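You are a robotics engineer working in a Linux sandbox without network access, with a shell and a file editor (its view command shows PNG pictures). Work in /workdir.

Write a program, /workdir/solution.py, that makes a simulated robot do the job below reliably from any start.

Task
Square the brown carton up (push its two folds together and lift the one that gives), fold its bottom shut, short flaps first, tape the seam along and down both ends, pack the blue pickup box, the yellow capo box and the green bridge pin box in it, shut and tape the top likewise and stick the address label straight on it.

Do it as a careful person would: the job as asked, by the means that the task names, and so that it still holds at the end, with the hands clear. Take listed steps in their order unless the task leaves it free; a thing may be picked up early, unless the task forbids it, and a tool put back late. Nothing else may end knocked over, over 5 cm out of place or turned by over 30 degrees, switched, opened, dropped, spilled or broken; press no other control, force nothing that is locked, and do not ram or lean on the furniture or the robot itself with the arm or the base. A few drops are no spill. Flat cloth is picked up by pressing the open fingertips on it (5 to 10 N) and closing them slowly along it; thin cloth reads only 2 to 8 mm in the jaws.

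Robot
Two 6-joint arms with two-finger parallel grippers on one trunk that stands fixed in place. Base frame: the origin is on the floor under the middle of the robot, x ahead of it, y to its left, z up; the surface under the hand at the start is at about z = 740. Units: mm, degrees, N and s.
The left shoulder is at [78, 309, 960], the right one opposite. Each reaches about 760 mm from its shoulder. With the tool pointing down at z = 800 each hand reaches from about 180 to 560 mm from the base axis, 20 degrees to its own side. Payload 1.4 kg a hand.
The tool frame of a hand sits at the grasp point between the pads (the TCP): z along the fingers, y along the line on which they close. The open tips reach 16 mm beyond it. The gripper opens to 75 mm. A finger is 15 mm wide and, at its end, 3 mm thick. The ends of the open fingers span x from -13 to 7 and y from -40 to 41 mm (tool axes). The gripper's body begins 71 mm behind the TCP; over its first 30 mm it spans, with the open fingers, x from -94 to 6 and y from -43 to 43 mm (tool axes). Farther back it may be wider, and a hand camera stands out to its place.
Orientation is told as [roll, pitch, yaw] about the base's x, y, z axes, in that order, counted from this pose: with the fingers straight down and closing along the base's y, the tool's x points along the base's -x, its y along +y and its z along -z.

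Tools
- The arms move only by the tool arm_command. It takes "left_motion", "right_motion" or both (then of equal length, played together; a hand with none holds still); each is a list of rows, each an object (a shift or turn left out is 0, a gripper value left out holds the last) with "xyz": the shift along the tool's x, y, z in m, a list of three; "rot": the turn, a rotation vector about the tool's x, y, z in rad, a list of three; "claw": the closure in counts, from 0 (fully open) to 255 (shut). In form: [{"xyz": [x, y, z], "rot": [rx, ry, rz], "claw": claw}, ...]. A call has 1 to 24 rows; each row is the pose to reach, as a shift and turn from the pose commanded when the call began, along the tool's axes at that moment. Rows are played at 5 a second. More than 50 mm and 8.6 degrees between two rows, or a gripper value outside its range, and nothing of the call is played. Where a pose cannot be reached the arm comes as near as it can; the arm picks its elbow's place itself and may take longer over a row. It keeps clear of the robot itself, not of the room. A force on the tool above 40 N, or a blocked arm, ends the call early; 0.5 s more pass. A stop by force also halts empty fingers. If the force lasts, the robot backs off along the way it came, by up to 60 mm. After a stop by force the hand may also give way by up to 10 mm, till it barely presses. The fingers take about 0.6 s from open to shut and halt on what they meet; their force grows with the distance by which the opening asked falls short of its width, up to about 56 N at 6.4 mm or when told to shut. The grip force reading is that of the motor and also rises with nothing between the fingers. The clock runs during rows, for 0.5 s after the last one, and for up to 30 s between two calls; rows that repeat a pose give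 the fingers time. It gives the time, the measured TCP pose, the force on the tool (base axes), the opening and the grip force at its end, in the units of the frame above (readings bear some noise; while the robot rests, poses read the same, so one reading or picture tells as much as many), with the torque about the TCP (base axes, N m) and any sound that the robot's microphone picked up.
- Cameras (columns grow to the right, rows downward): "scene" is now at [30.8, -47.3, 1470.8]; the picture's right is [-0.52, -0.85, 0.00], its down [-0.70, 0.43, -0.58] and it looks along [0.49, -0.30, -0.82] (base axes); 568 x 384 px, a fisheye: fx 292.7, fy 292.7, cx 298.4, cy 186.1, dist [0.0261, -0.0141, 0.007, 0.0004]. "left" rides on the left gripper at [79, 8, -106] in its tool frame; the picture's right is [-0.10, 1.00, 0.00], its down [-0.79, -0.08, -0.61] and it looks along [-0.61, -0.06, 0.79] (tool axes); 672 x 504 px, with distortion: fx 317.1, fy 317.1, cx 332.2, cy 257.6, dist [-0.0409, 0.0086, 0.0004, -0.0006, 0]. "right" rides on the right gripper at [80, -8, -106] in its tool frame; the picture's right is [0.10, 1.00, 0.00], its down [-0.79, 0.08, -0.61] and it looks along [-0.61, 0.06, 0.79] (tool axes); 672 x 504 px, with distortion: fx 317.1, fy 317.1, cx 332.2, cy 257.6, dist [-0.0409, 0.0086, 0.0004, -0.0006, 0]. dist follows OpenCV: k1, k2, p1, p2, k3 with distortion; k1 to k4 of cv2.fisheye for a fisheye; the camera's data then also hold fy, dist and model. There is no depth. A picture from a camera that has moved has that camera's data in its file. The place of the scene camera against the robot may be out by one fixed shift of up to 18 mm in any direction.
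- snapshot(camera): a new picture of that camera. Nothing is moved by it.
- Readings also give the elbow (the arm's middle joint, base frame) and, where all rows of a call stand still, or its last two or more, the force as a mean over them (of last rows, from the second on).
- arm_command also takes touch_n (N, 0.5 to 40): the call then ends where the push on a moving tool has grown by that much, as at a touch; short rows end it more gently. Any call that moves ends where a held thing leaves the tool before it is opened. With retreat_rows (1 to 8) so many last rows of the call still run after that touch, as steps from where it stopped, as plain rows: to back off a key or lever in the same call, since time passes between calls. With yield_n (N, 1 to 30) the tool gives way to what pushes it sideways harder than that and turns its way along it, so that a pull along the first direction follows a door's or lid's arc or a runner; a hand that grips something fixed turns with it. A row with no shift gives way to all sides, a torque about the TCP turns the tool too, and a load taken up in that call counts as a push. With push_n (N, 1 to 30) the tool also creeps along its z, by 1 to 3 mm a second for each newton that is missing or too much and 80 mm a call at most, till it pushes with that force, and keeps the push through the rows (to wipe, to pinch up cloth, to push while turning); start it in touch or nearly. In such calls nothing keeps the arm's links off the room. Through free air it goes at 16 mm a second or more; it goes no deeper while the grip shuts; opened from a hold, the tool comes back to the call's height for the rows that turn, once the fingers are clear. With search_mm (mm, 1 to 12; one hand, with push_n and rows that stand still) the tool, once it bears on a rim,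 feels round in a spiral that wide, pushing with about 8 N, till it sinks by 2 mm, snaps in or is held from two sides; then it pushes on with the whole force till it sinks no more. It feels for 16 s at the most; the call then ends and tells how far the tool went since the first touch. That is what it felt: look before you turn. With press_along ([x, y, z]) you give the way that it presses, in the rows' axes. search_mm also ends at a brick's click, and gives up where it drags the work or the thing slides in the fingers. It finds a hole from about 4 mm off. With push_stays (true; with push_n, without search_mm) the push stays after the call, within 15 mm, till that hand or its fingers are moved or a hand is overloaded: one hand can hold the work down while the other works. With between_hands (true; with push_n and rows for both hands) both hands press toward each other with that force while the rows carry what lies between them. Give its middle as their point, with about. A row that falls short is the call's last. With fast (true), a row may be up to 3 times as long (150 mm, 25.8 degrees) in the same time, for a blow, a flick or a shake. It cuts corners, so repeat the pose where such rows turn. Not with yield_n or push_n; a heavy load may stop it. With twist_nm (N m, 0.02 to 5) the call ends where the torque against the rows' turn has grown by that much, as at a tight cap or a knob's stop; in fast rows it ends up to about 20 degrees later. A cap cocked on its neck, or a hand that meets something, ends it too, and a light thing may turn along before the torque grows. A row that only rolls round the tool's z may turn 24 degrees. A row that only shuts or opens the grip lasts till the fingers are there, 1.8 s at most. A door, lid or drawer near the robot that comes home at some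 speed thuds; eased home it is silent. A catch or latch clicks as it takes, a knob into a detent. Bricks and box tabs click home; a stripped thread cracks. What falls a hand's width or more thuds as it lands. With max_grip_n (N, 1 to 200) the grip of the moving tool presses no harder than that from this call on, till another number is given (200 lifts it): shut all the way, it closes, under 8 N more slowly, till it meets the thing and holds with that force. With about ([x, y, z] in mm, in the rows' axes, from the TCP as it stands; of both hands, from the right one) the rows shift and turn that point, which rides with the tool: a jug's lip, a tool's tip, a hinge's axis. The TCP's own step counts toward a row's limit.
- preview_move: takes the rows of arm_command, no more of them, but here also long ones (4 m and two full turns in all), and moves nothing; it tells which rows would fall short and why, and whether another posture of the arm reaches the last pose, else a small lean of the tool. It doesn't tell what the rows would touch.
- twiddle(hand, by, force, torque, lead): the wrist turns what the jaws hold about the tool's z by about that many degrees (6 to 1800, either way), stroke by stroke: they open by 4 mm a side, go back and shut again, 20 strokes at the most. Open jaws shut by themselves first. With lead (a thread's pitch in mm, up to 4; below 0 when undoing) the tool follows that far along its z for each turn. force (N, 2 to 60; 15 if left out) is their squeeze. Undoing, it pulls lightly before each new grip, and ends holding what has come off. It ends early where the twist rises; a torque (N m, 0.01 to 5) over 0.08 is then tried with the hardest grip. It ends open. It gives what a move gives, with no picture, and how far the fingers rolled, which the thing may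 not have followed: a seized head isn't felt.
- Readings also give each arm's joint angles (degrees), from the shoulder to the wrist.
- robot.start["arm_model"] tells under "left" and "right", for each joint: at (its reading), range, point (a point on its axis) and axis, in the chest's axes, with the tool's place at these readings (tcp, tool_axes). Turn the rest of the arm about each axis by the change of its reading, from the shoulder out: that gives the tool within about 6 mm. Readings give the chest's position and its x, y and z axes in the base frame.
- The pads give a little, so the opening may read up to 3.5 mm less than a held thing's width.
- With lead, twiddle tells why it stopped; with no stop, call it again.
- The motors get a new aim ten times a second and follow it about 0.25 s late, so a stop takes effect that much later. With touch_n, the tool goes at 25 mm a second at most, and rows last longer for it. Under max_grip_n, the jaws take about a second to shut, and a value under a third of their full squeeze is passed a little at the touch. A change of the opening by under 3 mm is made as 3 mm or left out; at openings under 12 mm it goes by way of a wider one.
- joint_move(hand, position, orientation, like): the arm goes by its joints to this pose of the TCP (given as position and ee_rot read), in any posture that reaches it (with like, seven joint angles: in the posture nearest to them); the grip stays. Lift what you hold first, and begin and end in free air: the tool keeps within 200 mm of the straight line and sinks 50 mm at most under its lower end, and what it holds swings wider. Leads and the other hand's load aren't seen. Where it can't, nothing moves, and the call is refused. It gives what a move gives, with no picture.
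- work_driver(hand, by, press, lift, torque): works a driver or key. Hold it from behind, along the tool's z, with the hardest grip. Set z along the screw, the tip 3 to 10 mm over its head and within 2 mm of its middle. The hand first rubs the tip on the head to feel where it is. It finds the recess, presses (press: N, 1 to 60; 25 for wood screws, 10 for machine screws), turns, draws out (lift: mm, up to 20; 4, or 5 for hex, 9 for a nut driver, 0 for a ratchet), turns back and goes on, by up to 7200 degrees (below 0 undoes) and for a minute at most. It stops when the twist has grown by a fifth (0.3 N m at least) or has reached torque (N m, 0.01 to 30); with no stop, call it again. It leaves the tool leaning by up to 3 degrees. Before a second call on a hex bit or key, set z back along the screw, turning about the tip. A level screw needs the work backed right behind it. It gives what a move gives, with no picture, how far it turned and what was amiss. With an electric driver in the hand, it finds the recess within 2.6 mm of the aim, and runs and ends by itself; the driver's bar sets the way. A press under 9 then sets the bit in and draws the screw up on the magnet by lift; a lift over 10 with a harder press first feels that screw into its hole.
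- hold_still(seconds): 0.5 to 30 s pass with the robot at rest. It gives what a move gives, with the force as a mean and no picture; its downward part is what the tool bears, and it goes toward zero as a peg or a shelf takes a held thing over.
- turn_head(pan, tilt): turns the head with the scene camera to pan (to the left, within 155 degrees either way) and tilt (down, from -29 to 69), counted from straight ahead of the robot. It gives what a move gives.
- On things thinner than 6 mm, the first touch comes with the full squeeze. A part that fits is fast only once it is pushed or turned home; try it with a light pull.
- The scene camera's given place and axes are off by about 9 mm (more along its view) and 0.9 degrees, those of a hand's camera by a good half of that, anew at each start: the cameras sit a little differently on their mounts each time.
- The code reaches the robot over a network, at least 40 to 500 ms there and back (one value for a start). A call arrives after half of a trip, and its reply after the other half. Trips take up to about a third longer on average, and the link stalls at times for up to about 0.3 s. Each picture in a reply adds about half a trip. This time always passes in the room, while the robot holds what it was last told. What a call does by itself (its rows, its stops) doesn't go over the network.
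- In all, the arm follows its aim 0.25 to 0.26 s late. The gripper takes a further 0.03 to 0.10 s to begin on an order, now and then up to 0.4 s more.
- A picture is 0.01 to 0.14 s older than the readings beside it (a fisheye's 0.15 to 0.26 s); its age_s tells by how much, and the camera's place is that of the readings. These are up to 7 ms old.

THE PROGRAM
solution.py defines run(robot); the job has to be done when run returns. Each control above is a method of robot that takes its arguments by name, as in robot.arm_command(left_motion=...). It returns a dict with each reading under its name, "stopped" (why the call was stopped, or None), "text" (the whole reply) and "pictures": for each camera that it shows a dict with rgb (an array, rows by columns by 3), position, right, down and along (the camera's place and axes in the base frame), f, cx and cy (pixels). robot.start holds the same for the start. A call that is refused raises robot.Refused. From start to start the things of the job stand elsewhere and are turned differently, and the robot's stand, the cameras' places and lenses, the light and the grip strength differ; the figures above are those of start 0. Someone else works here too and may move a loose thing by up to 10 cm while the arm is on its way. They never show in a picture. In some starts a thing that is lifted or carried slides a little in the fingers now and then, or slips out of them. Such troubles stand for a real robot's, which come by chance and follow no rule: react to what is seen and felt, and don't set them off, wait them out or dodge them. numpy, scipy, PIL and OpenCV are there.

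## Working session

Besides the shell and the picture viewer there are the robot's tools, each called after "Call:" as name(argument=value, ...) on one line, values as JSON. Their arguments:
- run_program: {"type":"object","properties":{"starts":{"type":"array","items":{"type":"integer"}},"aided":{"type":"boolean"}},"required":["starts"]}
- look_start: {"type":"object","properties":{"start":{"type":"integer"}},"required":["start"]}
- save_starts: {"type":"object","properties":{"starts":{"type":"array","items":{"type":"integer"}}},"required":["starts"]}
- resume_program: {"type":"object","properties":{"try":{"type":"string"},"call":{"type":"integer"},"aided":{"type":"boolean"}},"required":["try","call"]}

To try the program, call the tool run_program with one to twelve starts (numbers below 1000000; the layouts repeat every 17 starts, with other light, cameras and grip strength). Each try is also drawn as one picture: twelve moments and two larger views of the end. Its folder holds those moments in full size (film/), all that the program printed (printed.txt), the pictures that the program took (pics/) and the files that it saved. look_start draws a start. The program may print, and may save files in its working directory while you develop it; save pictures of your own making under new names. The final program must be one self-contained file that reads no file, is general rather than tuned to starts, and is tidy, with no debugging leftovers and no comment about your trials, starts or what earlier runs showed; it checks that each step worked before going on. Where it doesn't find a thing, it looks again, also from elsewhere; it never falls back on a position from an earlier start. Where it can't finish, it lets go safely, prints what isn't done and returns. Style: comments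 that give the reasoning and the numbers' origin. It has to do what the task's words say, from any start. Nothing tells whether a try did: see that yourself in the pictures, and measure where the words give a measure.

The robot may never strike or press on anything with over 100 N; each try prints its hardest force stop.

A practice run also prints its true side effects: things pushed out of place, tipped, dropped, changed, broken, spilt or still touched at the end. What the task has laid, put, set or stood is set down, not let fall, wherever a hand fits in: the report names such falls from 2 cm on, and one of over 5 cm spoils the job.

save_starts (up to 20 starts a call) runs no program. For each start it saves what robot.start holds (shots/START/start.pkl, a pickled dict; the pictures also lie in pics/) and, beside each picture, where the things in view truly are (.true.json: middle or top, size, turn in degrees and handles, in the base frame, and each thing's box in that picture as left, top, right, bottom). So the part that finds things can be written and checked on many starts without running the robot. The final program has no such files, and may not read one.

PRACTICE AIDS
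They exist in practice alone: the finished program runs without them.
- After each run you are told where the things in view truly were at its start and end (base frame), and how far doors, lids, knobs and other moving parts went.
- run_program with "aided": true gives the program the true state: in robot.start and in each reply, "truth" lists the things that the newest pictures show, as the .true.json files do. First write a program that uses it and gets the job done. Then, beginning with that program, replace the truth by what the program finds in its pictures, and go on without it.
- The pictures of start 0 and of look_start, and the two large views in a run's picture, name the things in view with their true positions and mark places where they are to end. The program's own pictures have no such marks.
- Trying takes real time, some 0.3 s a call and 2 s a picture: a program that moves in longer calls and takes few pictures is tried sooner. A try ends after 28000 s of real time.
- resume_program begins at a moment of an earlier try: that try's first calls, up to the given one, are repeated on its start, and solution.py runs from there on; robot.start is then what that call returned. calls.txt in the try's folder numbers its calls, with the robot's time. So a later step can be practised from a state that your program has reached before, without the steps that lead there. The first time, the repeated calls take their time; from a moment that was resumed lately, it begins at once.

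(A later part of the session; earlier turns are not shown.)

```bash
cd /workdir && sed -n 335,369p src/a_core.py; sed -n 1,25p src/b_view.py; cat src/g_tape.py
```

```text
            self.start_afresh()
            for arm in () if stopped else self.arms:
                # The command is now some way short of a row. The motors' torque tells about where.
                wrench = np.r_[self.reply[arm.name + "_contact_force"], self.reply[arm.name + "_wrist_torque"]]
                arm.told = arm.chain(arm.q - np.degrees(arm.jacobian(arm.q).T @ wrench / JOINT_SPRING))[2]
            raise Trouble(stopped or "an arm fell short")
        return aims

    def move(self, goals, speed=150.0, spin=35.0, widths=None, **options):
        """Moves arms in straight lines, each to a pose or through a list of them."""
        paths = {arm: arm.line(goal if isinstance(goal, list) else [goal], speed, spin)
                 for arm, goal in goals.items()}
        self.play(paths, widths, **options)

    def settle(self, *arms, within=1.2):
        """Takes out what the joints still lack of their goals; for tools that touch nothing."""
        for attempt in range(5):
            off = [arm for arm in arms if max(np.array(arm.pose.apart(arm.goal)) * [1, 2]) > within]
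            if not off:
                break
            for arm in off if attempt else ():      # the first time, they may only be late
                error = arm.joints_for(arm.goal) - arm.q
                worth = abs(error) > 0.08
                # A joint that overshot has to cross its whole friction band first.
                arm.trim += worth * error * np.where(error * arm.heading > 0, 1.0, 0.4)
                arm.heading = np.where(worth, np.sign(error), arm.heading)
            self.play({arm: [arm.goal] * 2 for arm in off})

    def grip(self, widths, **options):
        self.play({arm: [arm.goal] * 4 for arm in widths}, widths, **options)

    def look(self, camera):
        picture = self.robot.snapshot(camera=camera)
        DEV.looked(self, camera, picture)  #dev
        return View(picture["pictures"][camera], self, camera)


# ----------------------------------------------------------------- cameras

def finger_points(width, side):
    """Corners of one finger in the tool frame: a wedge from its thin end to its root."""
    return np.array([[x, side * (width / 2 + y), z]
                     for z, xs, ys in ((TIP, (-8, 7), (0, 3)), (-62, (-80, 7), (0, 33)))
                     for x in xs for y in ys])


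PALM = np.array(list(itertools.product((-94, 10), (-48, 48), (-95, -62))), float)
BALL = np.array([unit(v) for v in itertools.product((-1, 0, 1), repeat=3) if any(v)])

# Hue, its tolerance, and the saturations at which a colour sets in, is full, and fades again. They are
# measured in the plane of log(red / green) and log(blue / green); sheen bleaches, and shade deepens them.
PAINTS = {"card": (-55, 17, (0.12, 0.24, 1.1, 1.5)), "tape": (-57, 17, (0.5, 0.62, 3, 4)),
          "red": (-8, 22, (0.25, 0.45, 3, 4)), "yellow": (-80, 14, (0.4, 0.6, 3, 4)),
          "green": (-146, 28, (0.12, 0.25, 3, 4)), "blue": (124, 14, (0.1, 0.22, 3, 4)),
          "blue mat": (146, 11, (0.1, 0.22, 3, 4))}
SHADES = {"white": ((-0.9, 0.25), (0, 1)), "dark": ((-0.8, -0.3), (1, 0))}     # by the log of the brightness


def sample(image, pixels):
    """The picture's values at any array of pixels; 0 outside of it."""


# ------------------------------------------------------------------ taping

def shifted_gun(gun, by, degrees):
    """The lying gun, shifted, and turned about its middle."""
    R = rot_z(degrees) @ gun.R
    return Pose(gun.p + by + (gun.R - R) @ GUN_MIDDLE, R)


def gun_offset(gun, goal):
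    return goal.p + goal.R @ GUN_MIDDLE - gun.p - gun.R @ GUN_MIDDLE, wrap(yaw_of(goal.R) - yaw_of(gun.R))


def gun_apart(gun, goal):
    """How far the gun is from the goal, in mm; a degree counts as two."""
    shift, degrees = gun_offset(gun, goal)
    return max(np.linalg.norm(shift[:2]), 2 * abs(degrees))


def tape_shown(views, carton, others):
    """Which share of its right leg, of the seam and of its left leg shows tape; 1 for a part that is hidden."""
    edge, shares = LONG / 2 + CARD + np.pi / 2 * ROLLER, []
    for first, last in ((-edge - 40, -edge - 6), (-LONG / 2 + 5, LONG / 2 - 5), (edge + 6, edge + 40)):
        spots = np.array([roller + (ROLLER + 1) * press * 0.85 + w * np.cross(carton.way, Z) for w in (-10, 10)
                          for roller, press in (on_seam(carton, s) for s in np.arange(first, last, 5))])
        seen = [view.sees(spots, carton.blocks() + others) for view in views]
        found = sum(sees * sample(view.paint("tape"), view.pixels(spots)) for view, sees in zip(views, seen))
        shown = sum(seen) > 0
        DEV.tape(views, seen, spots)  #dev
        shares.append(np.mean(found[shown] > 0.4 * sum(seen)[shown]) if shown.sum() > 4 else 1.0)
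    return shares


class Taper(Folder):
    """The steps with the tape gun."""

    def recheck_gun(self, views):
        gun = find_gun(views, self.carton.blocks(), self.gun)
        if not gun or np.linalg.norm(gun_offset(self.gun, gun)[0]) > 20:
            raise Trouble("the gun is not where it was")
        self.gun = gun
        DEV.watched(self, 'gun')  #dev

    def at_handle(self, gun, up=0.0):
        """The right hand's pose for taking the gun, with the camera toward its head: only so can the wrist stand it up."""
        return wielding(gun_in_tool(SLANT), gun.p + up * Z, gun.R)

    def gun_room(self, gun):
        return min(self.right.room(self.at_handle(gun, up)) for up in (0, 80))

    def gun_spot(self):
        """A place for the gun that is out of the carton's way, and at which the wrist can turn round to take it."""
        upright = self.carton.placed(0, 0, 0, UPRIGHT)
        cartons = [self.carton, self.spot_for_long_flaps(upright, ["gun"]), self.spot(upright, *FOR_TAPE, without=["gun"])]
        near, spots = self.things(["gun"]) + [carton.wall(side) for carton in cartons for side in carton.SIDES], []
        for dx, dy in itertools.product(range(-180, 91, 30), range(-150, 61, 30)):
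            turned = (shifted_gun(self.gun, np.array([dx, dy, 0]), degrees) for degrees in range(0, 100, 3))
            spots += itertools.islice((gun for gun in turned if self.gun_room(gun) > (3 if dx == dy == 0 and gun_apart(gun, self.gun) < 1 else 8)), 1)

        def cost(gun):
            return (gun_apart(self.gun, gun) / 300 + max(0, 50 - room_between(gun_blocks(gun), near)) / 30 +
                    max(0, 10 - room_between(gun_blocks(gun), self.neighbours())) / 8 +
                    max(0, self.front + 75 - (gun.p + gun.R @ GUN_MIDDLE)[0]) / 10)
        if not spots:
            raise Unreachable("no way to take the gun")
        DEV.note('dry', 'gun spot', gun_offset(self.gun, min(spots, key=cost)), round(min(map(cost, spots)), 2))  #dev
        return min(spots, key=cost)

    def shift_gun(self, goal):
        """Drags the gun over the table by its handle, with the camera toward the robot."""
        body, arm = self.body, self.right

        def grasp(t, up, along, pitch):
            shift, degrees = gun_offset(self.gun, goal)
            gun = shifted_gun(self.gun, t * shift * [1, 1, 0], t * degrees)
            return Pose(gun.p + gun.R @ [along, *HANDLE[1:]] + up * Z, gun.R @ rpy(0, pitch, 0))

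        shape, free = self.shape(arm, 50), self.around(without=["gun"])
        beside = [Obstacles(gun_blocks(gun)[1:]) for gun in (self.gun, goal)]
        how = best_of([((-200 - how[0]) / 150 + abs(how[1] + 15) / 100, shape,
                        [(grasp(t, up, *how), around) for t in (0, 1) for up in (0, 60) for around in (free, beside[t])], how)
                       for how in itertools.product((-200, -215, -235), (0, -8, -15, -25, -35))], "drag the gun")
        self.approach(lambda: {arm: grasp(0, 60, *how)}, {arm: 50}, self.recheck_gun)
        body.move({arm: grasp(0, 0, *how)}, speed=50)
        self.seize(arm, "gun", 16, 27)
        body.move({arm: [grasp(t, 0, *how).pushing(2 * Z) for t in np.linspace(0, 1, 6)] + [grasp(1, 0, *how)]}, speed=50, spin=20)
        body.settle(arm, within=3)
        body.grip({arm: 50})
        body.move({arm: grasp(1, 60, *how)}, speed=80)
        self.gun = goal

    def hold_gun(self, held):
        self.held, arm = held, self.right
        arm.load = np.column_stack([held.p + GUN_BALLS[:, :3] @ held.R.T, GUN_BALLS[:, 3]])
        arm.weight, arm.weight_at = GUN_WEIGHT, held.p + held.R @ GUN_MIDDLE

    def take_gun(self):
        body, arm = self.body, self.right
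        self.approach(lambda: {arm: self.at_handle(self.gun, 70)}, {arm: 60}, self.recheck_gun)
        body.move({arm: self.at_handle(self.gun)}, speed=50)
        body.settle(arm, within=2)
        self.seize(arm, "gun", 16, 27)
        self.hold_gun(gun_in_tool(SLANT))
        DEV.in_hand(self, 'taken')  #dev
        body.move({arm: [self.at_handle(self.gun, up) for up in (0, 80)]}, speed=60)

    def put_gun_down(self):
        body, arm = self.body, self.right
        grasp = wielding(self.held, self.gun.p, self.gun.R)
        self.travel({arm: grasp.shifted(60 * Z)})
        DEV.in_hand(self, 'back')  #dev
        body.move({arm: [grasp.shifted(8 * Z)]}, speed=50)
        body.move({arm: [grasp, grasp.pushing(-arm.weight * Z, grasp.p + grasp.R @ arm.weight_at)]}, speed=15)
        arm.load, arm.weight, self.held = None, 0.0, None
        body.move({arm: grasp})
        body.grip({arm: 55})
        body.move({arm: grasp.shifted(70 * Z)}, speed=80)

    def fingertips(self, s, w, above, force, lean, heading, roll):
        """The left hand's pose with its fingertips on the shut face, s mm along the seam and w mm behind it."""
        way = self.carton.way
        toward, tip = -rot_z(heading) @ way, self.carton.middle + s * way + w * np.cross(way, Z) + (FACE + above) * Z
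        return touching(tip, -Z, leaning(toward, lean, -toward) @ rot_z(roll)).pushing(-force * Z, tip)

    def shut(self):
        return self.carton.bent({(side, self.carton.upper_end): 90 for side in Carton.SIDES})

    def hold_shut(self):
        """Presses both long flaps down with the left hand, a fingertip on each; the jaws close as they sink."""
        body, arm = self.body, self.left
        shape, around = self.shape(arm, OPEN), self.around(self.shut())
        lean = best_of([(lean / 100, shape, [(self.fingertips(60, 0, *step, lean, 0, 0), around) for step in ((70, 0), (0, 14))], lean)
                        for lean in (42, 46, 52, 60)], "hold the flaps shut")
        self.approach(lambda: {arm: self.fingertips(60, 0, 75, 0, lean, 0, 0)}, {arm: OPEN})
        for above, force, width in ((42, 0, OPEN), (25, 5, 62), (13, 8, 44), (3, 12, 28), (0, 14, 18)):
            body.move({arm: self.fingertips(60, 0, above, force, lean, 0, 0)}, speed=30, widths={arm: width})
        DEV.watched(self, 'shut', arm)  #dev
        if abs(arm.pose.p[2] - arm.goal.p[2]) > 14:
            raise Trouble("the long flaps don't go down together")
        self.expected, self.carton = self.carton, self.shut()

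    def rolling(self, s, lean, force, gap=0.0):
        roller, press = on_seam(self.carton, s)
        return wielding(self.held, roller - gap * press, gun_axes(self.carton.way, lean)).pushing(force * press, roller)

    def lay_strip(self):
        """Lays one strip: up the right end, along the seam and down the left end.

        The tape sticks under 4 N or more. On an edge that push would throw the soft arm off its way,
        so the roller goes round the edges just clear of them.
        """
        body, left, right = self.body, self.left, self.right
        top, edge = LONG / 2 + CARD - 10, LONG / 2 + CARD + np.pi / 2 * ROLLER
        wall, foot = edge + 12, edge + LEG
        aside = Pose([330, 380, 1080], rpy(0, -30, 10))

        def roll(*steps, speed=30):
            rows = right.line([self.rolling(*step) for step in steps], speed)
            body.play({right: rows, left: [hold.pushing(-0.6 * row.force * [1, 1, 0]) for row in rows]} if hold.force.any() else {right: rows})
            DEV.rolled(self, steps[-1])  #dev

        def feel(s, lean):
            """Rests the roller on a face, too lightly to stick, and so learns where that face is."""
            body.settle(right)
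            for _ in range(5):
                roll((s, lean, 0), (s, lean, 2), speed=15)
                roller, press = on_seam(self.carton, s)
                beyond = (right.pose.p + right.pose.R @ self.held.p - roller) @ press
                self.carton = self.carton.moved(self.carton.middle + beyond * press, self.carton.R)
                if abs(beyond) < 3:
                    return
            raise Trouble("the roller does not find the carton")

        def round_edge(first, last, leans):
            roll((first, leans[0], 0, 0), *[(s, lean, 0, 6) for s, lean in zip(np.linspace(first, last, 5), np.linspace(*leans, 5))])

        def let_go():
            body.move({left: [Pose(left.pose.p, left.goal.R), Pose(left.pose.p + 45 * unit(Z - left.goal.R[:, 2]), left.goal.R)]}, speed=60)

        self.travel({right: self.rolling(-foot, -5, 0, 50)}, exact=False)
        DEV.in_hand(self, 'upright')  #dev
        self.hold_shut()
        hold = left.goal
        body.move({right: self.rolling(-foot, -5, 0, 10)}, speed=60)
        feel(-foot, -5)
        roll((-foot, -5, 6), (-wall, -5, 6))
        round_edge(-wall, -top, (-5, 0))
        feel(-top, 0)
        roll((-top, 0, 7), (0, 5, 7))
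        # Half of the strip holds the flaps. The left hand makes room, and comes back behind the gun.
        let_go()
        last_leg = [self.rolling(s, 49, force) for s, force in ((top, 0), (wall, 6), (foot, 6))]
        shape, behind = self.shape(left, 0), self.around(other=(self.shape(right), *last_leg))
        how = best_of([(abs(how[0] - 50) / 300 + how[1] / 200 + how[2] / 100 + abs(how[3] + 30) / 300 + abs(how[4]) / 600, shape,
                        [(self.fingertips(*how[:2], above, force, *how[2:]), behind) for above, force in ((0, 13), (30, 0))], how)
                       for how in itertools.product((50, 85, 15), (32, 45, 58), (46, 54, 62, 75), range(-70, -9, 15), range(-90, 46, 45))],
                      "steady the carton")
        self.travel({left: aside}, {left: 0}, exact=False)
        hold = left.goal
        roll((top, 35, 7))
        roll((top, 35, 2), (top, 49, 1))
        self.travel({left: self.fingertips(*how[:2], 30, 0, *how[2:])})
        body.move({left: [self.fingertips(*how[:2], 0, force, *how[2:]) for force in (0, 14)]}, speed=25)
        hold = left.goal
        round_edge(top, wall + 3, (49, 49))
        feel(wall + 3, 49)
        roll((wall + 3, 49, 5), (foot + 5, 49, 5))
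        roll((foot + 5, 33, 5))     # below 41 degrees the blade bears on the wall, and cuts
        roll((foot + 5, 45, 0), (foot + 5, 45, 0, 10))
        let_go()
        self.travel({left: aside}, exact=False)
        body.move({right: self.rolling(foot, 30, 0, 35).shifted(90 * Z)}, speed=80)
        self.expected = None

    def tape(self):
        self.take_gun()
        self.lay_strip()
        self.put_gun_down()
        views, carton = self.watch(), self.carton
        end = carton.middle - LONG / 2 * carton.way
        views += self.look_from(self.right, [end - far * carton.way + [back, 0, up] for far, back, up in
                                             ((200, -100, 160), (180, -160, 170), (160, -200, 200))], end)
        shares = tape_shown(views, carton, self.things())
        DEV.note('tape', np.round(shares, 2).tolist(), self.body.heard)  #dev
        if min(shares) > 0.8 or DEV.trust:  #dev
            self.taped.add(carton.upper_end)
            self.carton = self.shut()
```

```bash
cd /workdir && cat src/h_pack.py src/i_run.py
```

```text
# ------------------------------------------------------ packing and labelling

# Each box's place: how far behind the seam it is set down, and how high above the table. The hand gets
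# into the carton only near its middle, and the short flaps need 6 cm at each end to be bent over. So
# the blue box is then shoved to the near wall, and the green one goes on the yellow one.
BERTHS = {"blue pickup box": (4, 7), "yellow capo box": (16, 7), "green bridge pin box": (16, 35)}


def taking(box, pitch, roll, flip, along=0):
    """The pose at which a hand holds a box across its width, by its upper 13 mm, so far toward the camera's side."""
    return tip_at(box.at(-along * cosd(flip), z=box.half[2] - 13), box.R @ rot_z(flip) @ rpy(roll, pitch, 0))


def box_balls(box, tool):
    """Balls round a box, in the frame of the tool that holds it."""
    inner = np.array(list(itertools.product((-1, 0, 1), (-1, 1), (-1, 1)))) * (box.half - 8)
    return np.column_stack([(box.p + inner @ box.R.T - tool.p) @ tool.R, np.full(len(inner), 10)])


def shows_inside(views, carton, name):
    """Whether a box's colour shows on a patch of the carton's floor as large as half of its smallest side."""
    cells = np.stack(np.mgrid[-105:106:5, -25:-24, -70:71:5], -1).reshape(-1, 3) @ carton.R.T + carton.middle
    area = max(25 * (view.sees(cells, carton.blocks()) * sample(view.paint(name.split()[0]), view.pixels(cells))).sum() for view in views)
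    DEV.note('inside', name, round(area))  #dev
    return area > np.prod(BOXES[name][1:]) / 2


class Packer(Taper):
    """The steps with the boxes and the label."""

    def pick(self, arm, name, how):
        def recheck(views):
            box = find_box(views, name, self.carton.blocks() + self.things([name]), self.boxes[name])
            if not box or np.linalg.norm(box.p - self.boxes[name].p) > 20 or abs(box.half - self.boxes[name].half).any():
                raise Trouble(f"the {name} is not where it was")
            self.boxes[name] = box
            DEV.watched(self, name)  #dev

        self.approach(lambda: {arm: taking(self.boxes[name], *how).shifted(55 * Z)}, {arm: OPEN}, recheck)
        box = self.boxes[name]
        take = taking(box, *how)
        self.body.move({arm: take}, speed=60)
        self.seize(arm, name, 2 * box.half[1] - 6, 2 * box.half[1] + 4, max_grip_n=30)
        del self.boxes[name]
        arm.load, self.carried = box_balls(box, take), (name, box, take)
        self.body.move({arm: take.shifted(55 * Z)}, speed=80)

    def put(self, arm, pose, up):
        """Sets down the box in a hand that is at pose + up, and goes back there."""
        body, (name, box, take) = self.body, self.carried
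        body.move({arm: pose.shifted(up * 14 / up[2])}, speed=70)
        body.settle(arm)
        body.move({arm: pose.shifted(-2 * Z)}, speed=25)
        DEV.note('down', arm.pose.p - arm.goal.p)  #dev
        turned, arm.load = pose.R @ take.R.T, None
        self.boxes[name] = Block(pose.p + turned @ (box.p - take.p), rot_z(yaw_of(turned @ box.R)), 2 * box.half)
        body.grip({arm: 2 * box.half[1] + 7}, max_grip_n=200)
        body.move({arm: pose.shifted(up)}, speed=80)

    def relay(self, name):
        """Moves a box to where the right hand can take it from straight above."""
        box, spots = self.boxes[name], []
        around = self.around(without=[name])
        for x, y, yaw in itertools.product(range(250, 490, 30), range(-90, 151, 30), (0, 45, 90, 135)):
            spot = Block([x, y, box.p[2]], rot_z(yaw), 2 * box.half)
            if x > self.front + 55 and around.gaps(spot.p + np.linspace(-1, 1, 5)[:, None] * spot.R[:, 0] * spot.half[0])[1:].min() > 55:
                spots.append((np.hypot(x - 330, y) / 300, spot))
        spots = [(cost, spot) for cost, spot in sorted(spots, key=lambda s: s[0]) if max(
            ease(self.shape(self.right, OPEN), [(taking(spot, 8, 0, flip, 12).shifted(up * Z), around) for up in (0, 55)])
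            for flip in (0, 180)) > 0.7][:24]
        options = []
        for arm in self.body.arms:
            shape = self.shape(arm, OPEN)
            for how in itertools.product(range(-60, 61, 10), (0, 12, -12, 24, -24), (0, 180)):
                stations = [(taking(box, *how).shifted(up * Z), around) for up in (0, 55)]
                if ease(shape, stations, 0) > 0:
                    for (cost, spot), turned in itertools.product(spots, (0, 180)):
                        put = taking(spot, how[0], 0, how[2] + turned)
                        options.append((cost + abs(how[0]) / 100 + abs(how[1]) / 25, shape,
                                        [(put.shifted(up * Z), around) for up in (0, 55)] + stations, (arm, how, put)))
        arm, how, put = best_of(options, "fetch the " + name)
        DEV.note('dry', arm.name, how, put.p)  #dev
        self.pick(arm, name, how)
        self.travel({arm: put.shifted(55 * Z)})
        self.put(arm, put, 55 * Z)

    def pack(self, name):
        """Sets a box down in the carton, lengthwise and midway between its ends; or first fetches it.

        The hand is nearly as long and as wide as the carton. Leaning a little toward the robot, it keeps
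        its wrist off the far flap.
        """
        if name not in self.boxes:
            raise Trouble(f"the {name} is not to be seen")
        arm, box, (lane, floor) = self.right, self.boxes[name], BERTHS[name]

        def berth(how, lean, sense):
            """The hand's pose with the box in place, and the way up from there."""
            way, far, tilt = self.carton.way, np.cross(self.carton.way, Z), turn(-lean * self.carton.way)
            edge = self.carton.middle + (lane - box.half[1]) * far + (floor - FACE) * Z
            tilted = Block(edge + tilt @ (box.half[1] * far + box.half[2] * Z), tilt @ axes(Z, sense * way), 2 * box.half)
            return taking(tilted, *how), (TALL + FLAP + 25 - floor) * Z + (1.4 * lean - lane) * far

        shape, around, inside, options = self.shape(arm, 2 * box.half[1] + 7), self.around(without=[name]), Obstacles(self.carton.blocks()), []
        for pitch, flip, lean, along, sense in itertools.product((8, 0), (0, 180), (3, 7, 11), (0, 3, -3), (1, -1)):
            how = (pitch, 0, flip, 2 * pitch - 4 + along)
            put, up = berth(how, lean, sense)
            options.append((lean / 100 + abs(along) / 50, shape, [(taking(box, *how).shifted(h * Z), around) for h in (0, 55)] +
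                            [(put.shifted(t * up), inside) for t in (0, 1, 0.3, 0.6)], (how, lean, sense)))
        try:
            way = best_of(options, "pack the " + name, -0.25)
        except Unreachable:
            return self.relay(name)
        self.pick(arm, name, way[0])
        self.approach(lambda: {arm: Pose.shifted(*berth(*way))}, None)
        self.put(arm, *berth(*way))
        self.packed.append(name)
        if name == next(iter(BERTHS)):
            self.shove(name)
        if not shows_inside(self.glance(arm), self.carton, name):
            self.packed.remove(name)
        DEV.watched(self, name)  #dev

    def shove(self, name):
        """Pushes a box that the right hand has just set down against the carton's near wall."""
        body, arm, carton, box = self.body, self.right, self.carton, self.boxes[name]
        far, camera = np.cross(carton.way, Z), carton.way * np.sign(carton.way @ arm.goal.R[:, 0])

        def tips(w, up, lean):
            return tip_at(carton.middle + w * far - 4 * camera + (box.p[2] + box.half[2] + up - carton.middle[2]) * Z, leaning(far, lean, camera))

        behind, end = (box.p - carton.middle) @ far + box.half[1] + 17, 2 * box.half[1] - WIDE / 2 + 9
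        body.move({arm: tips(20, 110, 8)}, speed=80, widths={arm: 0})
        body.move({arm: [tips(behind, 15, 15), tips(behind, -12, 15)]}, speed=60)
        body.move({arm: tips(end, -12, 3)}, speed=40)
        body.move({arm: [tips(end + 8, 10, 3), tips(0, 160, 3)]}, speed=80)

    # ---------------------------------------------------------------- the label

    def stick_label(self):
        """Pulls the label off its feeder by the free end, and lays it along the seam, where the right hand presses it on."""
        body, left, right = self.body, self.left, self.right
        if not self.label:
            raise Trouble("the label is not to be seen")

        def pinch(spot, along, heading, dip, flip):
            """The left hand's pose on a label that runs along this way from the spot."""
            across = unit(np.cross(along, Z))
            R = np.column_stack([across, along, np.cross(across, along)]) @ rot_z(heading)
            return tip_at(spot, axes(cosd(dip) * R[:, 1] - sind(dip) * R[:, 2], flip * R[:, 0]))

        def grasp(depth, up, *how):
            return pinch(self.label.at(y=depth - self.label.half[1], z=up), self.label.R[:, 1], *how)

        def lay(s, up, tilt, *how):
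            way = self.carton.way
            return pinch(self.carton.middle + s * way + (FACE + up) * Z, -cosd(tilt) * way - sind(tilt) * Z, *how)

        def dab(s, up, force, lean, heading, spin):
            way = self.carton.way
            spot = self.carton.middle + s * way + (FACE + up) * Z
            return touching(spot, -Z, leaning(rot_z(heading) @ way, lean, -way) @ rot_z(spin)).pushing(-force * Z, spot)

        def press(s):
            body.move({right: [Pose(right.goal.p + 14 * Z * right.goal.force.any(), right.goal.R), dab(s, 14, 0, *how)]}, speed=60)
            body.move({right: [dab(s, 0, 0, *how), dab(s, 0, 6, *how)]}, speed=20)

        def recheck(views):
            label = find_label(views, self.carton.blocks(), self.label)
            if not label or np.linalg.norm(label.p - self.label.p) > 20:
                raise Trouble("the label is not where it was")
            self.label = label
            DEV.watched(self, 'label')  #dev

        shape, around, options = self.shape(left, 26), self.around(), []
        for hold in itertools.product((0, 12, -12, 24, -24, 36, -36), (12, 20, 28), (1, -1)):
            options.append((abs(hold[0]) / 60 + hold[1] / 50, shape, [(grasp(*step, *hold), around) for step in ((14, 0), (-30, 0), (-75, 30))] +
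                            [(lay(43, up, tilt, *hold), Obstacles([])) for up, tilt in ((10, 15), (110, -2))], hold))
        hold = best_of(options, "take the label")
        shape, around = self.shape(right, 0), self.around(other=(self.shape(left, 26), lay(43, 12, 15, *hold), lay(43, 110, -2, *hold)))
        how = best_of([(abs(how[0] - 25) / 100 + abs(how[1]) / 200, shape,
                        [(dab(*step, *how), around) for step in ((-120, 70, 0), (-40, 0, 6), (0, 0, 6))], how)
                       for how in itertools.product((15, 25, 35, 45), range(-90, 31, 30), range(-180, 180, 45))], "press the label on")
        self.travel({right: dab(-120, 70, 0, *how)}, {right: 0})
        self.approach(lambda: {left: grasp(-30, 0, *hold)}, {left: 26}, recheck)
        body.move({left: grasp(14, 0, *hold)}, speed=40)
        body.settle(left)
        body.grip({left: 0})
        body.move({left: [grasp(depth, up, *hold) for depth, up in ((0, 4), (-30, 12), (-75, 30))]}, speed=30)
        # The label droops by 28 degrees; the hand dips with it as it sinks, so that the free end touches first.
        left.load = np.array([[0, 0, TIP + 50, 30], [0, 0, TIP + 90, 45.0]])
        self.approach(lambda: {left: lay(43, 110, -2, *hold)}, None, lambda views: self.recheck_carton(views, False))
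        self.label = left.load = None
        DEV.in_hand(self, 'label')  #dev
        for up, tilt in ((70, 3), (45, 8), (25, 12), (13, 15)):
            body.move({left: lay(43, up, tilt, *hold)}, speed=25)
            body.settle(left)
        body.move({right: dab(-40, 40, 0, *how)}, speed=60)
        press(-40)
        press(-12)
        body.grip({left: 12})
        body.move({left: [lay(80, 16, 15, *hold), lay(130, 60, 15, *hold)]}, speed=25)
        self.travel({left: lookout(left)}, exact=False)
        for s in (10, 30, 48):
            press(s)
        body.move({right: [Pose(right.goal.p, right.goal.R), dab(30, 70, 0, *how)]}, speed=60)
        self.labelled = True


# --------------------------------------------------------------------- the job

class Job(Packer):
    """Chooses each step by what it sees, so that one that failed comes up again."""

    def __init__(self, robot):
        super().__init__(robot)
        self.tries, self.labelled = collections.Counter(), False

    def closing(self, end):
        """The steps that shut and tape an end: the name of each, whether it is due, and how to do it."""
        carton, which = self.carton, "top" if end > 0 else "bottom"
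        angles = {side: carton.flaps[side, end] for side in carton.SIDES}

        def placing(work, goal):
            name = f"place the carton for {work}"
            return name, self.tries[name] < 2 and off_place(carton, goal) > 35, lambda: self.slide(goal)

        name = f"move the gun for the {which}"
        if self.tries[name] < 3:
            goal = self.gun_spot()
            yield name, gun_apart(self.gun, goal) > (20, 35, 50)[self.tries[name]] or self.gun_room(self.gun) < 2, lambda: self.shift_gun(goal)
        if max(angles["front"], angles["back"]) < 30:
            for arm in (self.right, self.left):
                yield f"fold the {arm.name} {which} flap", angles[arm.name] < 66, lambda: self.fold_short(arm)
            for side in ("left", "right"):      # below 80 degrees, a short flap jams the long ones
                name = f"crease the {side} {which} flap"
                yield name, angles[side] < (180, 82, 76, 76, 76)[self.tries[name]], lambda: self.crease(side)
        for side in (carton.far_side, carton.near_side):
            name = f"fold the {side} {which} flap"
            if angles[side] < (41 if self.tries[name] < 2 else 33):
                yield placing(f"its long {which} flaps", self.spot_for_long_flaps(carton))
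                yield name, True, lambda: self.fold_long(side)
        yield placing(f"taping its {which}", self.spot(carton, *FOR_TAPE))
        yield f"tape the {which}", True, self.tape

    def steps(self):
        """All steps that are left, in their order."""
        carton = self.carton
        if not self.taped:
            if carton.roll == LYING:
                name = "square the carton up"
                yield name, carton.square < (74 if self.tries[name] < 2 else 55), self.square_up
                yield "stand the carton up", True, lambda: self.stand_up(self.tries["stand the carton up"] < 3)
            yield "turn the bottom up", carton.roll != BOTTOM_UP, lambda: self.tip_over(BOTTOM_UP)
            yield from self.closing(-1)
        if 1 not in self.taped:
            yield f"turn the carton from {carton.roll} degrees", carton.roll != UPRIGHT, lambda: self.tip_over(UPRIGHT)
            for name in BOXES:
                yield "pack the " + name, name not in self.packed, lambda: self.pack(name)
            yield from self.closing(1)
        yield "stick the label on", not self.labelled, self.stick_label
        if gun_apart(self.gun, self.gun_home) > 25:
            goal = self.spot(carton, *FOR_SHORT_FLAPS)
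            name = "make room for the gun"
            yield name, self.tries[name] < 2 and room_between(carton.blocks(), gun_blocks(self.gun_home)) < 35, lambda: self.slide(goal)
            yield "put the gun back", True, lambda: self.shift_gun(self.gun_home)

    def let_go(self):
        """After a step was broken off: slackens the arms, backs them off, and sets down what they carry."""
        body = self.body
        for arm in body.arms:
            if arm.load is not None and arm.width < 12:     # it has slipped out
                arm.load, arm.weight, self.held = None, 0.0, None if arm is self.right else self.held
        body.move({arm: arm.pose for arm in body.arms})
        for arm in body.arms:
            if arm.load is None:
                body.grip({arm: max(arm.width + 12, 20)}, max_grip_n=200)
            shape, around = self.shape(arm), self.around()
            ways = [arm.goal.shifted(50 * unit(up * Z - back * arm.goal.R[:, 2])) for up, back in ((0.3, 1), (1, 1), (1, 0))]
            ways = [way for way in ways if arm.room(way) > 0]
            if ways and around.spare(shape, arm.goal) < 15:
                body.move({arm: max(ways, key=lambda way: around.spare(shape, way))}, speed=50)
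        for arm in body.arms:
            if arm.load is None:
                self.travel({arm: lookout(arm)}, exact=False)
        for arm in body.arms:
            if self.held and arm is self.right:
                self.put_gun_down()
            elif arm.load is not None:
                self.travel({arm: self.carried[2].shifted(55 * Z)})
                self.put(arm, self.carried[2], 55 * Z)

    def work(self):
        """Does the job. Returns the step that it gave up on, if any."""
        shaken = False
        while True:
            try:
                if shaken:
                    self.let_go()
                self.watch(thoroughly=shaken)
                name, step = next(((name, step) for name, due, step in self.steps() if due), (None, None))
                if not name or self.tries[name] >= 4:
                    return name
                self.tries[name] += 1
                DEV.step(self, name)  #dev
                shaken = False
                step()
                if self.expected:
                    self.carton, self.expected = self.expected, self.carton
            except (Trouble, self.body.robot.Refused) as trouble:
                print(f"{trouble}; letting go and looking again")
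                DEV.note(DEV.n, 'TROUBLE', trouble)  #dev
                shaken += 1
                if shaken > 4:
                    return "get its hands free"
```

```bash
cd /workdir && cat dev/devlib.py dev/b.py dev/off.py dev/dryall.sh tmp/dry.py dev/l.sh; tail -20 tmp/dry8.txt
```

```text
import os, time, warnings, base64, traceback
warnings.simplefilter('ignore')
np.set_printoptions(precision=1, suppress=True, linewidth=200)
def I(v): return '[' + ' '.join(f'{x:.0f}' for x in np.round(v) + 0) + ']'
def brief(m, flaps=True):
    return f"{I(m.middle)} y{yaw_of(m.R):.0f} r{m.roll} sq{m.square:.0f} " + ' '.join(f"{k[0][0].upper()}{'BT'[k[1] > 0]}{v:.0f}" for k, v in m.flaps.items() if abs(v) > 2.5 and flaps)
class Dev:
    """development hooks: logging, state saving for resume"""
    trust = True
    def __init__(s):
        s.f = open('log.txt', 'w', buffering=1) if os.path.exists('.link') else None
        s.tr = open('trace.txt', 'w', buffering=1) if s.f else None
        s.n = 0; s.truth = {}; s.states = {}; s.t0 = time.time(); s.gauge = None; s.job = None; s.seen = None; s.stop_at = None; s.aided = False; s.want = False
    def note(s, *a): print(*a, file=s.f)
    def hook(s, robot):
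        dev = s
        class Proxy:
            start = robot.start; Refused = robot.Refused
            def __getattr__(p, name):
                def g(**kw):
                    dev.n += 1; r = getattr(robot, name)(**kw); dev.eat(r); return r
                return g
        s.eat(robot.start); return Proxy()
    def eat(s, r):
        for t in r.get('truth') or []: s.truth[t['name']] = dict(t, n=s.n); s.aided = True
    def moved(s, b, paths):
        r = b.reply
        if s.f: print(s.n, *[f"{a.name[0]} tip {I(a.goal.p + TIP * a.goal.R[:, 2])} err {I(a.pose.p + TIP * a.pose.R[:, 2] - a.goal.p - TIP * a.goal.R[:, 2])} {a.pose.apart(a.goal)[1]:.0f}d want {I(a.goal.force)} F {I(a.force_at(a.pose.p + TIP * a.pose.R[:, 2]))} w{a.width:.0f} |" for a in paths], file=s.tr)
        if r['stopped']: s.note(s.n, 'STOP', r['stopped'][:110])
        extra = [l for l in r['text'].split('\n') if any(w in l for w in ('thud', 'short', 'clear of', 'snap'))]
        if extra: s.note(s.n, 'TEXT', extra)
    def pack(s, job):
        b = job.body; robot, reply = b.robot, b.reply; b.robot = None; b.reply = {k: v for k, v in reply.items() if k not in ('pictures', 'truth')}
        try: return dumps(dict(job=job, gauge=s.gauge, seen=s.seen))
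        finally: b.robot, b.reply = robot, reply
    def step(s, job, name):
        s.note(f'== {s.n} {name} #{job.tries[name]} ({time.time() - s.t0:.0f} s)')
        job.tries[name] -= 1; s.states[s.n] = (name, s.pack(job)); job.tries[name] += 1
        if s.f: pickle.dump(s.states, open('states.pkl', 'wb'))
        if s.stop_at and s.stop_at(job, name): raise SystemExit
    def looked(s, b, cam, r):
        c = r['pictures'][cam]; k = 1 if cam == 'scene' else -1
        cv2.imwrite(f'v{s.n:04d}{cam[0]}.jpg', c['rgb'][::k, ::k, ::-1], [1, 90])
        d = dict(c); d['rgb'] = cv2.imencode('.png', c['rgb'])[1]
        pickle.dump(dict(n=s.n, cam=cam, pic=d, truth=r.get('truth'), state=s.pack(s.job)), open(f'q{s.n:04d}.pkl', 'wb'))
    def chose(s, what, e, score):
        if e == -np.inf: return s.note('choose', what, 'NONE')
        shape, st, ans = s.best; txt = ''
        if e < 0.3:
            k = int(np.argmin([ease(shape, [x]) for x in st])); txt = f'station {k}/{len(st)} ' + why(st[k][1], shape, st[k][0])
        s.note('choose', what, round(e, 2), [x for x in ans if np.isscalar(x)] if isinstance(ans, tuple) else ans, txt)
    def surveyed(s, job, error):
        s.note('survey dz', error[2].round(1), 'front', job.front, 'border', job.border, 'leaflet', I(job.leaflet.p), 'gun', job.gun and I(job.gun.p), 'label', job.label and I(job.label.p), list(job.boxes))
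        if not s.aided: return
        pairs = [(b.p, s.truth[k]['centre']) for k, b in job.boxes.items() if k in s.truth] + [(job.carton.wall('front').p, s.truth['brown carton']['centre'])]
        if job.gun and 'red tape gun' in s.truth: pairs.append((job.gun.p + job.gun.R @ [-141.5, 50.3, 1], s.truth['red tape gun']['centre']))
        a, t = np.array(pairs, float).transpose(1, 0, 2); a0, t0 = a.mean(0), t.mean(0); a, t = a - a0, t - t0
        R = rot_z(atan2d((t[:, 0] * a[:, 1] - t[:, 1] * a[:, 0]).sum(), (t[:, :2] * a[:, :2]).sum())); s.gauge = (R, (a0 - R @ t0) * [1, 1, 0])
        s.note('gauge', (a0 - t0).round(1), round(yaw_of(R), 2), 'res', abs(a - t @ R.T).max(0).round(1))
    def at(s, p): return s.gauge[0] @ np.array(p, float) + s.gauge[1]
    def true_carton(s, like):
        """the carton as the truth has it, in the calibration's frame"""
        fresh = {k[13:]: t for k, t in s.truth.items() if k.startswith('brown carton') and t['n'] >= s.n - 2}
        if len(fresh) < 3: return None
        old = s.seen or like
        a = next((t['now'] if k != 'back wall' else 180 - t['now'] for k, t in fresh.items() if k.endswith('wall')), old.square)
        flaps = {**old.flaps, **{(k.split()[0], 1 if 'top' in k else -1): t['now'] for k, t in fresh.items() if k.endswith('flap')}}
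        def res(x, R):
            m = Carton(x[:3], turn(x[3:]) @ R, a, flaps)
            r = [(m.wall(k.split()[0] if k else 'front') if not k.endswith('flap') else m.flap(k.split()[0], 1 if 'top' in k else -1)).p - s.at(t['centre']) for k, t in fresh.items() if k != 'inside']
            return np.r_[np.ravel(r), x[3:] * 1e-3]
        f, R = min(((least_squares(res, np.r_[c.p, 0, 0, 0], args=(c.R,)), c.R) for c in (like, old)), key=lambda r: r[0].cost)
        m = s.seen = Carton(f.x[:3], turn(f.x[3:]) @ R, a, flaps); m.fresh = [k for k in fresh if k.endswith('flap')]; return m
    def watched(s, job, what, arm=None):
        if arm: return s.note('     ', s.n, what, *[f'{a.name[0]} err {I(a.pose.p - a.goal.p)} F {I(a.force_at(a.pose.p + TIP * a.pose.R[:, 2]))}' for a in job.body.arms if a is arm or a.goal.force.any()])
        c = job.carton; txt = ''
        if s.gauge:
            def off(name, p):
                t = s.truth.get(name); return I(p - s.at(t['centre'])) if t and t['n'] >= s.n - 2 else None
            if what in ('watch', 'close'):
                m = s.true_carton(c)
                if m:
                    bad = [f"{k[0][0].upper()}{'BT'[k[1] > 0]}{v:.0f}" for k, v in m.flaps.items() if abs(v - c.flaps[k]) > 5 and f"{k[0]} {'top' if k[1] > 0 else 'bottom'} flap" in m.fresh]
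                    txt = f'| err {I(c.middle - m.middle)} {I(turn_of(c.R @ m.R.T))} sq{c.square - m.square:.0f} ' + ('TRUE ' + ' '.join(bad) if bad else '')
            elif what == 'gun': txt = f"gun err {off('red tape gun', job.gun.p + job.gun.R @ [-141.5, 50.3, 1])}"
            elif what == 'label': txt = f"label err {off('address label', job.label.p)}"
            elif what in job.boxes:
                t = s.truth.get(what); txt = f'err {off(what, job.boxes[what].p)}'
                if what in job.packed and t: txt += f" in carton {I((s.at(t['centre']) - c.middle) @ c.R)} yaw {t['yaw'] - yaw_of(c.R):.0f} tilt {t['tilt']} age {s.n - t['n']}"
        s.note('  ', s.n, what, brief(c) if what in ('watch', 'close') else '', txt)
    def rolled(s, job, step):
        R = job.right; e = (R.pose.p + R.pose.R @ job.held.p - R.goal.p - R.goal.R @ job.held.p); w = job.carton.way
        s.note('     ', s.n, 'roll', I(step), 'err', I([e @ w, e @ np.cross(w, Z), e[2]]), 'w', R.width, 'L', I(job.left.pose.p - job.left.goal.p), len(job.body.heard))
    def in_hand(s, job, what):
        job.glance(job.right) if what != 'label' else job.glance(job.left, job.right)
        t = s.truth.get('red tape gun'); R = job.right.pose
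        if what == 'label' or not s.gauge or not t or t['n'] < s.n - 1: return s.note('  ', s.n, 'in hand', what, s.truth.get('address label') if what == 'label' else '')
        G = Pose(R.p + R.R @ job.held.p, R.R @ job.held.R)
        s.note('  ', s.n, 'in hand', what, 'centre', I((s.at(t['centre']) - G.p) @ G.R - [-141.5, 50.3, 1]), 'handle', I((s.at(t['handles'][0]) - G.p) @ G.R - [-235, 32, 1]), 'tilt', t['tilt'], round(np.degrees(np.arccos(G.R[2, 2]))), 'w', job.right.width)
    def tape(s, views, seen, spots):
        for v, k in zip(views, seen):
            if k.sum() > 4: s.note('      tape', v.name, k.sum(), 'hue sat light', [np.percentile(sample(c.astype(np.float32), v.pixels(spots[k])), (10, 50, 90)).round(2).tolist() for c in v.colours[:2]])
def dumps(o):
    import io
    class P(pickle.Pickler):
        def reducer_override(p, x):
            if type(x).__name__ in ('Job', 'Body', 'Arm', 'Pose', 'Block', 'Carton'): return dict, (), None, None, iter([('__class', type(x).__name__), *x.__dict__.items()])
            return NotImplemented
    f = io.BytesIO(); P(f).dump(o); return f.getvalue()
def loads(b):
    done = {}
    def conv(x):
        if id(x) in done: return done[id(x)]
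        if isinstance(x, dict) and '__class' in x:
            o = done[id(x)] = object.__new__(globals()[x['__class']]); o.__dict__.update({k: conv(v) for k, v in x.items() if k != '__class'}); return o
        if type(x) is dict: return {k: conv(v) for k, v in x.items()}
        if type(x) in (list, tuple): return type(x)(map(conv, x))
        return x
    raw = pickle.loads(b); return conv(raw)
def why(obs,shape,pose):
    points, radii, want = shape.spheres(pose)
    gap = obs.gaps(points)-radii-want
    b,k=np.unravel_index(gap.argmin(),gap.shape)
    o=f'room {shape.arm.room(pose):.0f} q{I(shape.arm.joints_for(pose))} gap {gap.min():.0f} to {b} {I(obs.p[b])} by {I(shape.balls[k]) if k<len(shape.balls) else k-len(shape.balls)}'
    told=shape.spheres(pose,True)[0]; deck=(obs.gaps(told,slice(1,2))[0]-10-radii).min()
    if deck<5: o+=f' deck {deck:.0f}'
    if obs.other:
        for t in (False,True):
            p=shape.spheres(pose,t)[0]; m,r,_=obs.other[t]; d=cdist(p,m)-r-radii[:,None]
            if t: d=np.where(np.maximum(radii[:,None],r)>34,d-40,999)
            o+=f' other{int(t)} {d.min():.0f}'
    return o
def overlay(scale=2, most=3, pad=25):
    """crops of the last fit: green = matched, red = not; big = rim"""
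    outlines, own, ok, sd = DEV.fitted; ims = []; k = 0; order = np.argsort([-len(o.block) for o in outlines])[:most]
    for i, o in enumerate(outlines):
        good = ok[k:k + len(o.block)]; k += len(o.block)
        if i not in order: continue
        lo = np.maximum(o.pixels.min(0) - pad, 0).astype(int); hi = (o.pixels.max(0) + pad).astype(int)
        im = o.view.rgb[lo[1]:hi[1], lo[0]:hi[0]]; s = min(440 / im.shape[1], 330 / im.shape[0]); im = cv2.resize(im, None, fx=s, fy=s, interpolation=cv2.INTER_CUBIC)
        for p, g, r in zip((o.pixels - lo + .5) * s - .5, good, o.rim): cv2.circle(im, tuple((p * 16).astype(int)), 24 if r else 10, (0, 255, 0) if g else (255, 0, 0), -1, cv2.LINE_AA, 4)
        if o.view.arm: im = im[::-1, ::-1]
        t = np.zeros((330, 440, 3), np.uint8); t[:im.shape[0], :im.shape[1]] = im[:330, :440]; ims.append(t)
    return np.hstack(ims + [np.zeros((330, 440, 3), np.uint8)] * (most - len(ims)))[..., ::-1]
RESUME = None
DEV = Dev()
def dev_job(robot):
    robot = DEV.hook(robot)
    if RESUME:
        d = loads(base64.b64decode(RESUME[1])); job = DEV.job = d['job']; DEV.n, DEV.gauge, DEV.seen = RESUME[0], d['gauge'], d['seen']
        job.body.robot = robot; job.body.take(robot.start)
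    else:
        job = DEV.job = Job(robot); job.survey()
    return job
def dev_run(robot, stop_at=None):
    DEV.stop_at = stop_at
    try:
        job = dev_job(robot); left = job.work(); DEV.note('END', left, DEV.n, round(time.time() - DEV.t0), 'clock', job.body.reply['clock']); print('END', left)
        t = DEV.truth.get('address label')
        if t and DEV.gauge: DEV.note('label', I((DEV.at(t['centre']) - job.carton.middle) @ job.carton.R), 'yaw', t['yaw'] - yaw_of(job.carton.R), t['tilt'], t['size'])
    except SystemExit: DEV.note('END stop')
    except Exception: DEV.note('END crash', traceback.format_exc()); print('crash')
# b.py [run call] [< experiment] : build solution.py from src/*.py + dev hooks + the experiment on stdin (default: the whole job)
import sys,pickle,glob,base64
lib=''.join(open(f).read() for f in sorted(glob.glob('/workdir/src/*.py')))+open('/workdir/dev/devlib.py').read()
if len(sys.argv)>2:
    h=pickle.load(open(glob.glob(f'/workdir/runs/{sys.argv[1]}/states.pkl')[0],'rb')); n=int(sys.argv[2])
    lib=lib.replace('RESUME = None',f'RESUME = ({n}, {base64.b64encode(h[n][1])!r})')
exp='' if sys.stdin.isatty() else sys.stdin.read()
open('/workdir/solution.py','w').write(lib+(exp or 'def run(robot): dev_run(robot)\n'))
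# offline helper: from off import *  (library + loaders of saved pictures)
import glob,sys
exec(''.join(open(f).read() for f in sorted(glob.glob('/workdir/src/*.py')))+open('/workdir/dev/devlib.py').read())
class Fake:
    def __init__(s,reply): s.start=dict(reply,text='')
def recs(run): return [pickle.load(open(f,'rb')) for f in sorted(glob.glob(f'/workdir/runs/{run}/p[0-9]*.pkl'))]
def view_of(d,b=None,cal=False):
    b=b or Body(Fake(d['reply'])); b.take(dict(d['reply'],text=''))
    if cal:
        for a,c in zip(b.arms,d['cal'][0]): a.offset,a.shift,a.camera=c
        b.head=d['cal'][1]
    p=dict(d['pic']); p['rgb']=cv2.imdecode(p['rgb'],1); return View(p,b,d['cam'])
def shot(run,*ns):
    """job (as it was at the first of these snapshots) and views; sets the truth"""
    views=[]; job=None; DEV.truth={}
    for n in ns:
        d=pickle.load(open(glob.glob(f'/workdir/runs/{run}/q{n:04d}.pkl')[0],'rb')); st=loads(d['state']); job=job or st['job']; DEV.gauge=st['gauge']; DEV.seen=st['seen']; DEV.n=n
        DEV.eat(d); p=dict(d['pic']); p['rgb']=cv2.imdecode(p['rgb'],1); views.append(View(p,st['job'].body,d['cam']))
    return job,views
class Dry:
    """a robot that goes exactly where it is told"""
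    class Refused(Exception): pass
    def __init__(s,reply):
        s.start=s.r=dict(reply,stopped=None,text='',pictures={}); s.rows=0
        s.pose={h:Pose(reply[h+'_position'],rpy(*reply[h+'_ee_rot'])) for h in('left','right')}
    def arm_command(s,**k):
        s.r=dict(s.r)
        for h in s.pose:
            if h+'_motion' in k:
                m=k[h+'_motion'][-1]; n=len(k[h+'_motion'])
                if 'claw' in m: s.r[h+'_grip_width']=75*(1-m['claw']/255)
        s.rows+=n; return s.r
def survey(n): return f'030_start{n}' if n in (0,1,2,3,4,5,10,11) else f'064_start{n}'
def layout(n): return pickle.load(open(f'/workdir/runs/{survey(n)}/truth.pkl','rb'))
_cal={}
def surveyed(n):
    """body and calibrated survey views of layout n"""
    if not _cal: [_cal.update(pickle.load(open(f'/workdir/tmp/cal{k}.pkl','rb'))) for k in (0,1)]
    rs=recs(survey(n)); b=Body(Fake(rs[0]['reply'])); views=[view_of(dict(d,cal=_cal[n]['cal']),b,True) for d in rs]
    for v,(p,R) in zip(views,_cal[n]['poses']): v.p,v.R=p,R
    return b,views,_cal[n]['spots']
def make_dry(job):
    """turns a job into one with an ideal robot and ideal sight"""
    job.body.robot=Dry(job.body.reply); job.body.adrift=False
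    def moved(b,paths):
        for a in b.arms: a.q=a.joints_for(a.goal)
    def watch(thoroughly=False):
        job.travel({a:lookout(a) for a in job.body.arms},exact=False); job.expected=None; return []
    def seize(arm,what,least,most,**o): job.body.grip({arm:(least+most)/2})
    def approach(poses,widths,recheck=None): job.travel(poses(),widths,exact=False)
    DEV.moved=moved; job.watch=watch; job.seize=seize; job.approach=approach; job.glance=lambda *a:[]; job.body.look=lambda c:None; job.body.settle=lambda *a,**k:None
    DEV.in_hand=DEV.watched=DEV.rolled=lambda *a:None; DEV.pack=lambda j:None
    globals().update(tape_shown=lambda *a:[1],shows_inside=lambda *a:True)
    return job
export OMP_NUM_THREADS=1 OPENBLAS_NUM_THREADS=1; cd /workdir
(timeout 570 dev/py tmp/dry.py 0 1 2 3 4 5 6 7 16 > tmp/d0.txt 2>&1 & timeout 570 dev/py tmp/dry.py 8 9 10 11 12 13 14 15 > tmp/d1.txt 2>&1; wait); cat tmp/d0.txt tmp/d1.txt | grep -v letting | paste -s -d,
for n in $(seq 0 16); do grep -B1 TROUBLE tmp/dry$n.txt | grep -v '^--' | head -2 | sed "s/^/$n: /" | cut -c1-200; done
# dry run of the whole job on layouts; draws tmp/plan{n}.png
from off import *
def draw(im,blocks,col,th=1):
    for b in blocks:
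        P=b.skin()[:,:2]; cv2.polylines(im,[cv2.convexHull(np.c_[(400-P[:,1])*.36,(820-P[:,0])*.36].astype(np.int32))],True,col,th,cv2.LINE_AA)
for n in map(int,sys.argv[1:]):
    job=make_dry(loads(open(f'/workdir/tmp/job{n}.pkl','rb').read())['job'])
    f=open(f'/workdir/tmp/dry{n}.txt','w',buffering=1); DEV.note=lambda *a:print(*a,file=f)
    t0=DEV.t0=time.time(); DEV.states={}; im=np.full((260,430,3),255,np.uint8); cv2.putText(im,str(n),(4,250),0,.7,(0,0,0),2)
    draw(im,job.things()+job.neighbours()[:2]+[Block([job.front+280,job.border-408,0],np.eye(3),[560,816,1])],(0,0,0)); draw(im,job.carton.blocks(),(190,190,190))
    def step(j,name):
        DEV.note(f'== {name} #{j.tries[name]} ({time.time()-t0:.0f} s) {brief(j.carton,False)}')
        col=next((c for k,c in (('fold the left b',(0,160,0)),('fold the back',(255,0,0)),('tape the',(0,0,255)),('stand',(0,160,255))) if name.startswith(k)),None)
        if col: draw(im,[j.carton.wall(s) for s in Carton.SIDES],col)
        if 'tape the' in name: draw(im,gun_blocks(j.gun),(200,0,200))
        if j.tries[name]>2: raise SystemExit
    DEV.step=step
    try: r=job.work()
    except SystemExit: r='stuck'
    except Exception: r='crash'; DEV.note(traceback.format_exc())
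    DEV.note('END',r,job.body.robot.rows); print(n,r,round(time.time()-t0),job.body.robot.rows,flush=True); cv2.imwrite(f'/workdir/tmp/plan{n}.png',im)
#!/bin/bash
# l.sh run [width] : compact log
cut -c1-${2:-190} /workdir/runs/$1*/log.txt | sed 's/; the commanded pose.*//; s/\[ */[/g; s/  */ /g' | grep -v '^route [a-z]* 0.0\|^box\|^gun \[\|^label \[[-0-9]*\.\|^carton\|^calib\|^leaflet\|^recheck 0.[7-9]\|^recheck 1\|^pinned\|^seize flap 2\|^choose .* \(1.0\|0.[3-9]\)'
dry spot 0.01 [417 -236 865] y-88 r90 sq89 
dry spot 0.69 [393 -245 865] y-63 r90 sq89 
dry gun spot (array([ 0., -0.,  0.]), np.float64(0.0)) 0.0
== fold the left bottom flap #2 (10 s) [405 -211 865] y-88 r270 sq89 
dry spot 1.24 [405 -211 865] y-88 r270 sq89 
dry spot 0.01 [417 -236 865] y-88 r270 sq89 
choose fold a short flap -0.3 [] station 3/8 room 55 q[47 36 75 30 65 31] gap -5 to 19 [328 -213 954] by [7 -26 -45 0] other0 61 other1 40
route right 0.0 10 [13 13] 
choose fold a short flap -0.3 [] station 3/8 room 55 q[47 36 75 30 65 31] gap -5 to 19 [328 -213 954] by [7 -26 -45 0] other0 61 other1 40
route left 0.0 7 [13 13] 
      depth -27
dry unreachable [(3, 8, array([ 413.3, -142.7,  889.6]), array([204., 148., 205., 118., 208., 151.]))]
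0 TROUBLE the left arm cannot reach
route left 0.0 14 [-10.  13.] [3, 17, 46, 61, 81, 102, 122, 141, 160, 165, 170, 174, 177, 177]
route right 0.0 10 [13 13] 
dry spot 0.01 [417 -236 865] y-88 r90 sq89 
dry spot 0.69 [393 -245 865] y-63 r90 sq89 
dry gun spot (array([ 0., -0.,  0.]), np.float64(0.0)) 0.0
== fold the left bottom flap #3 (14 s) [405 -211 865] y-88 r270 sq89 
END stuck 921
```

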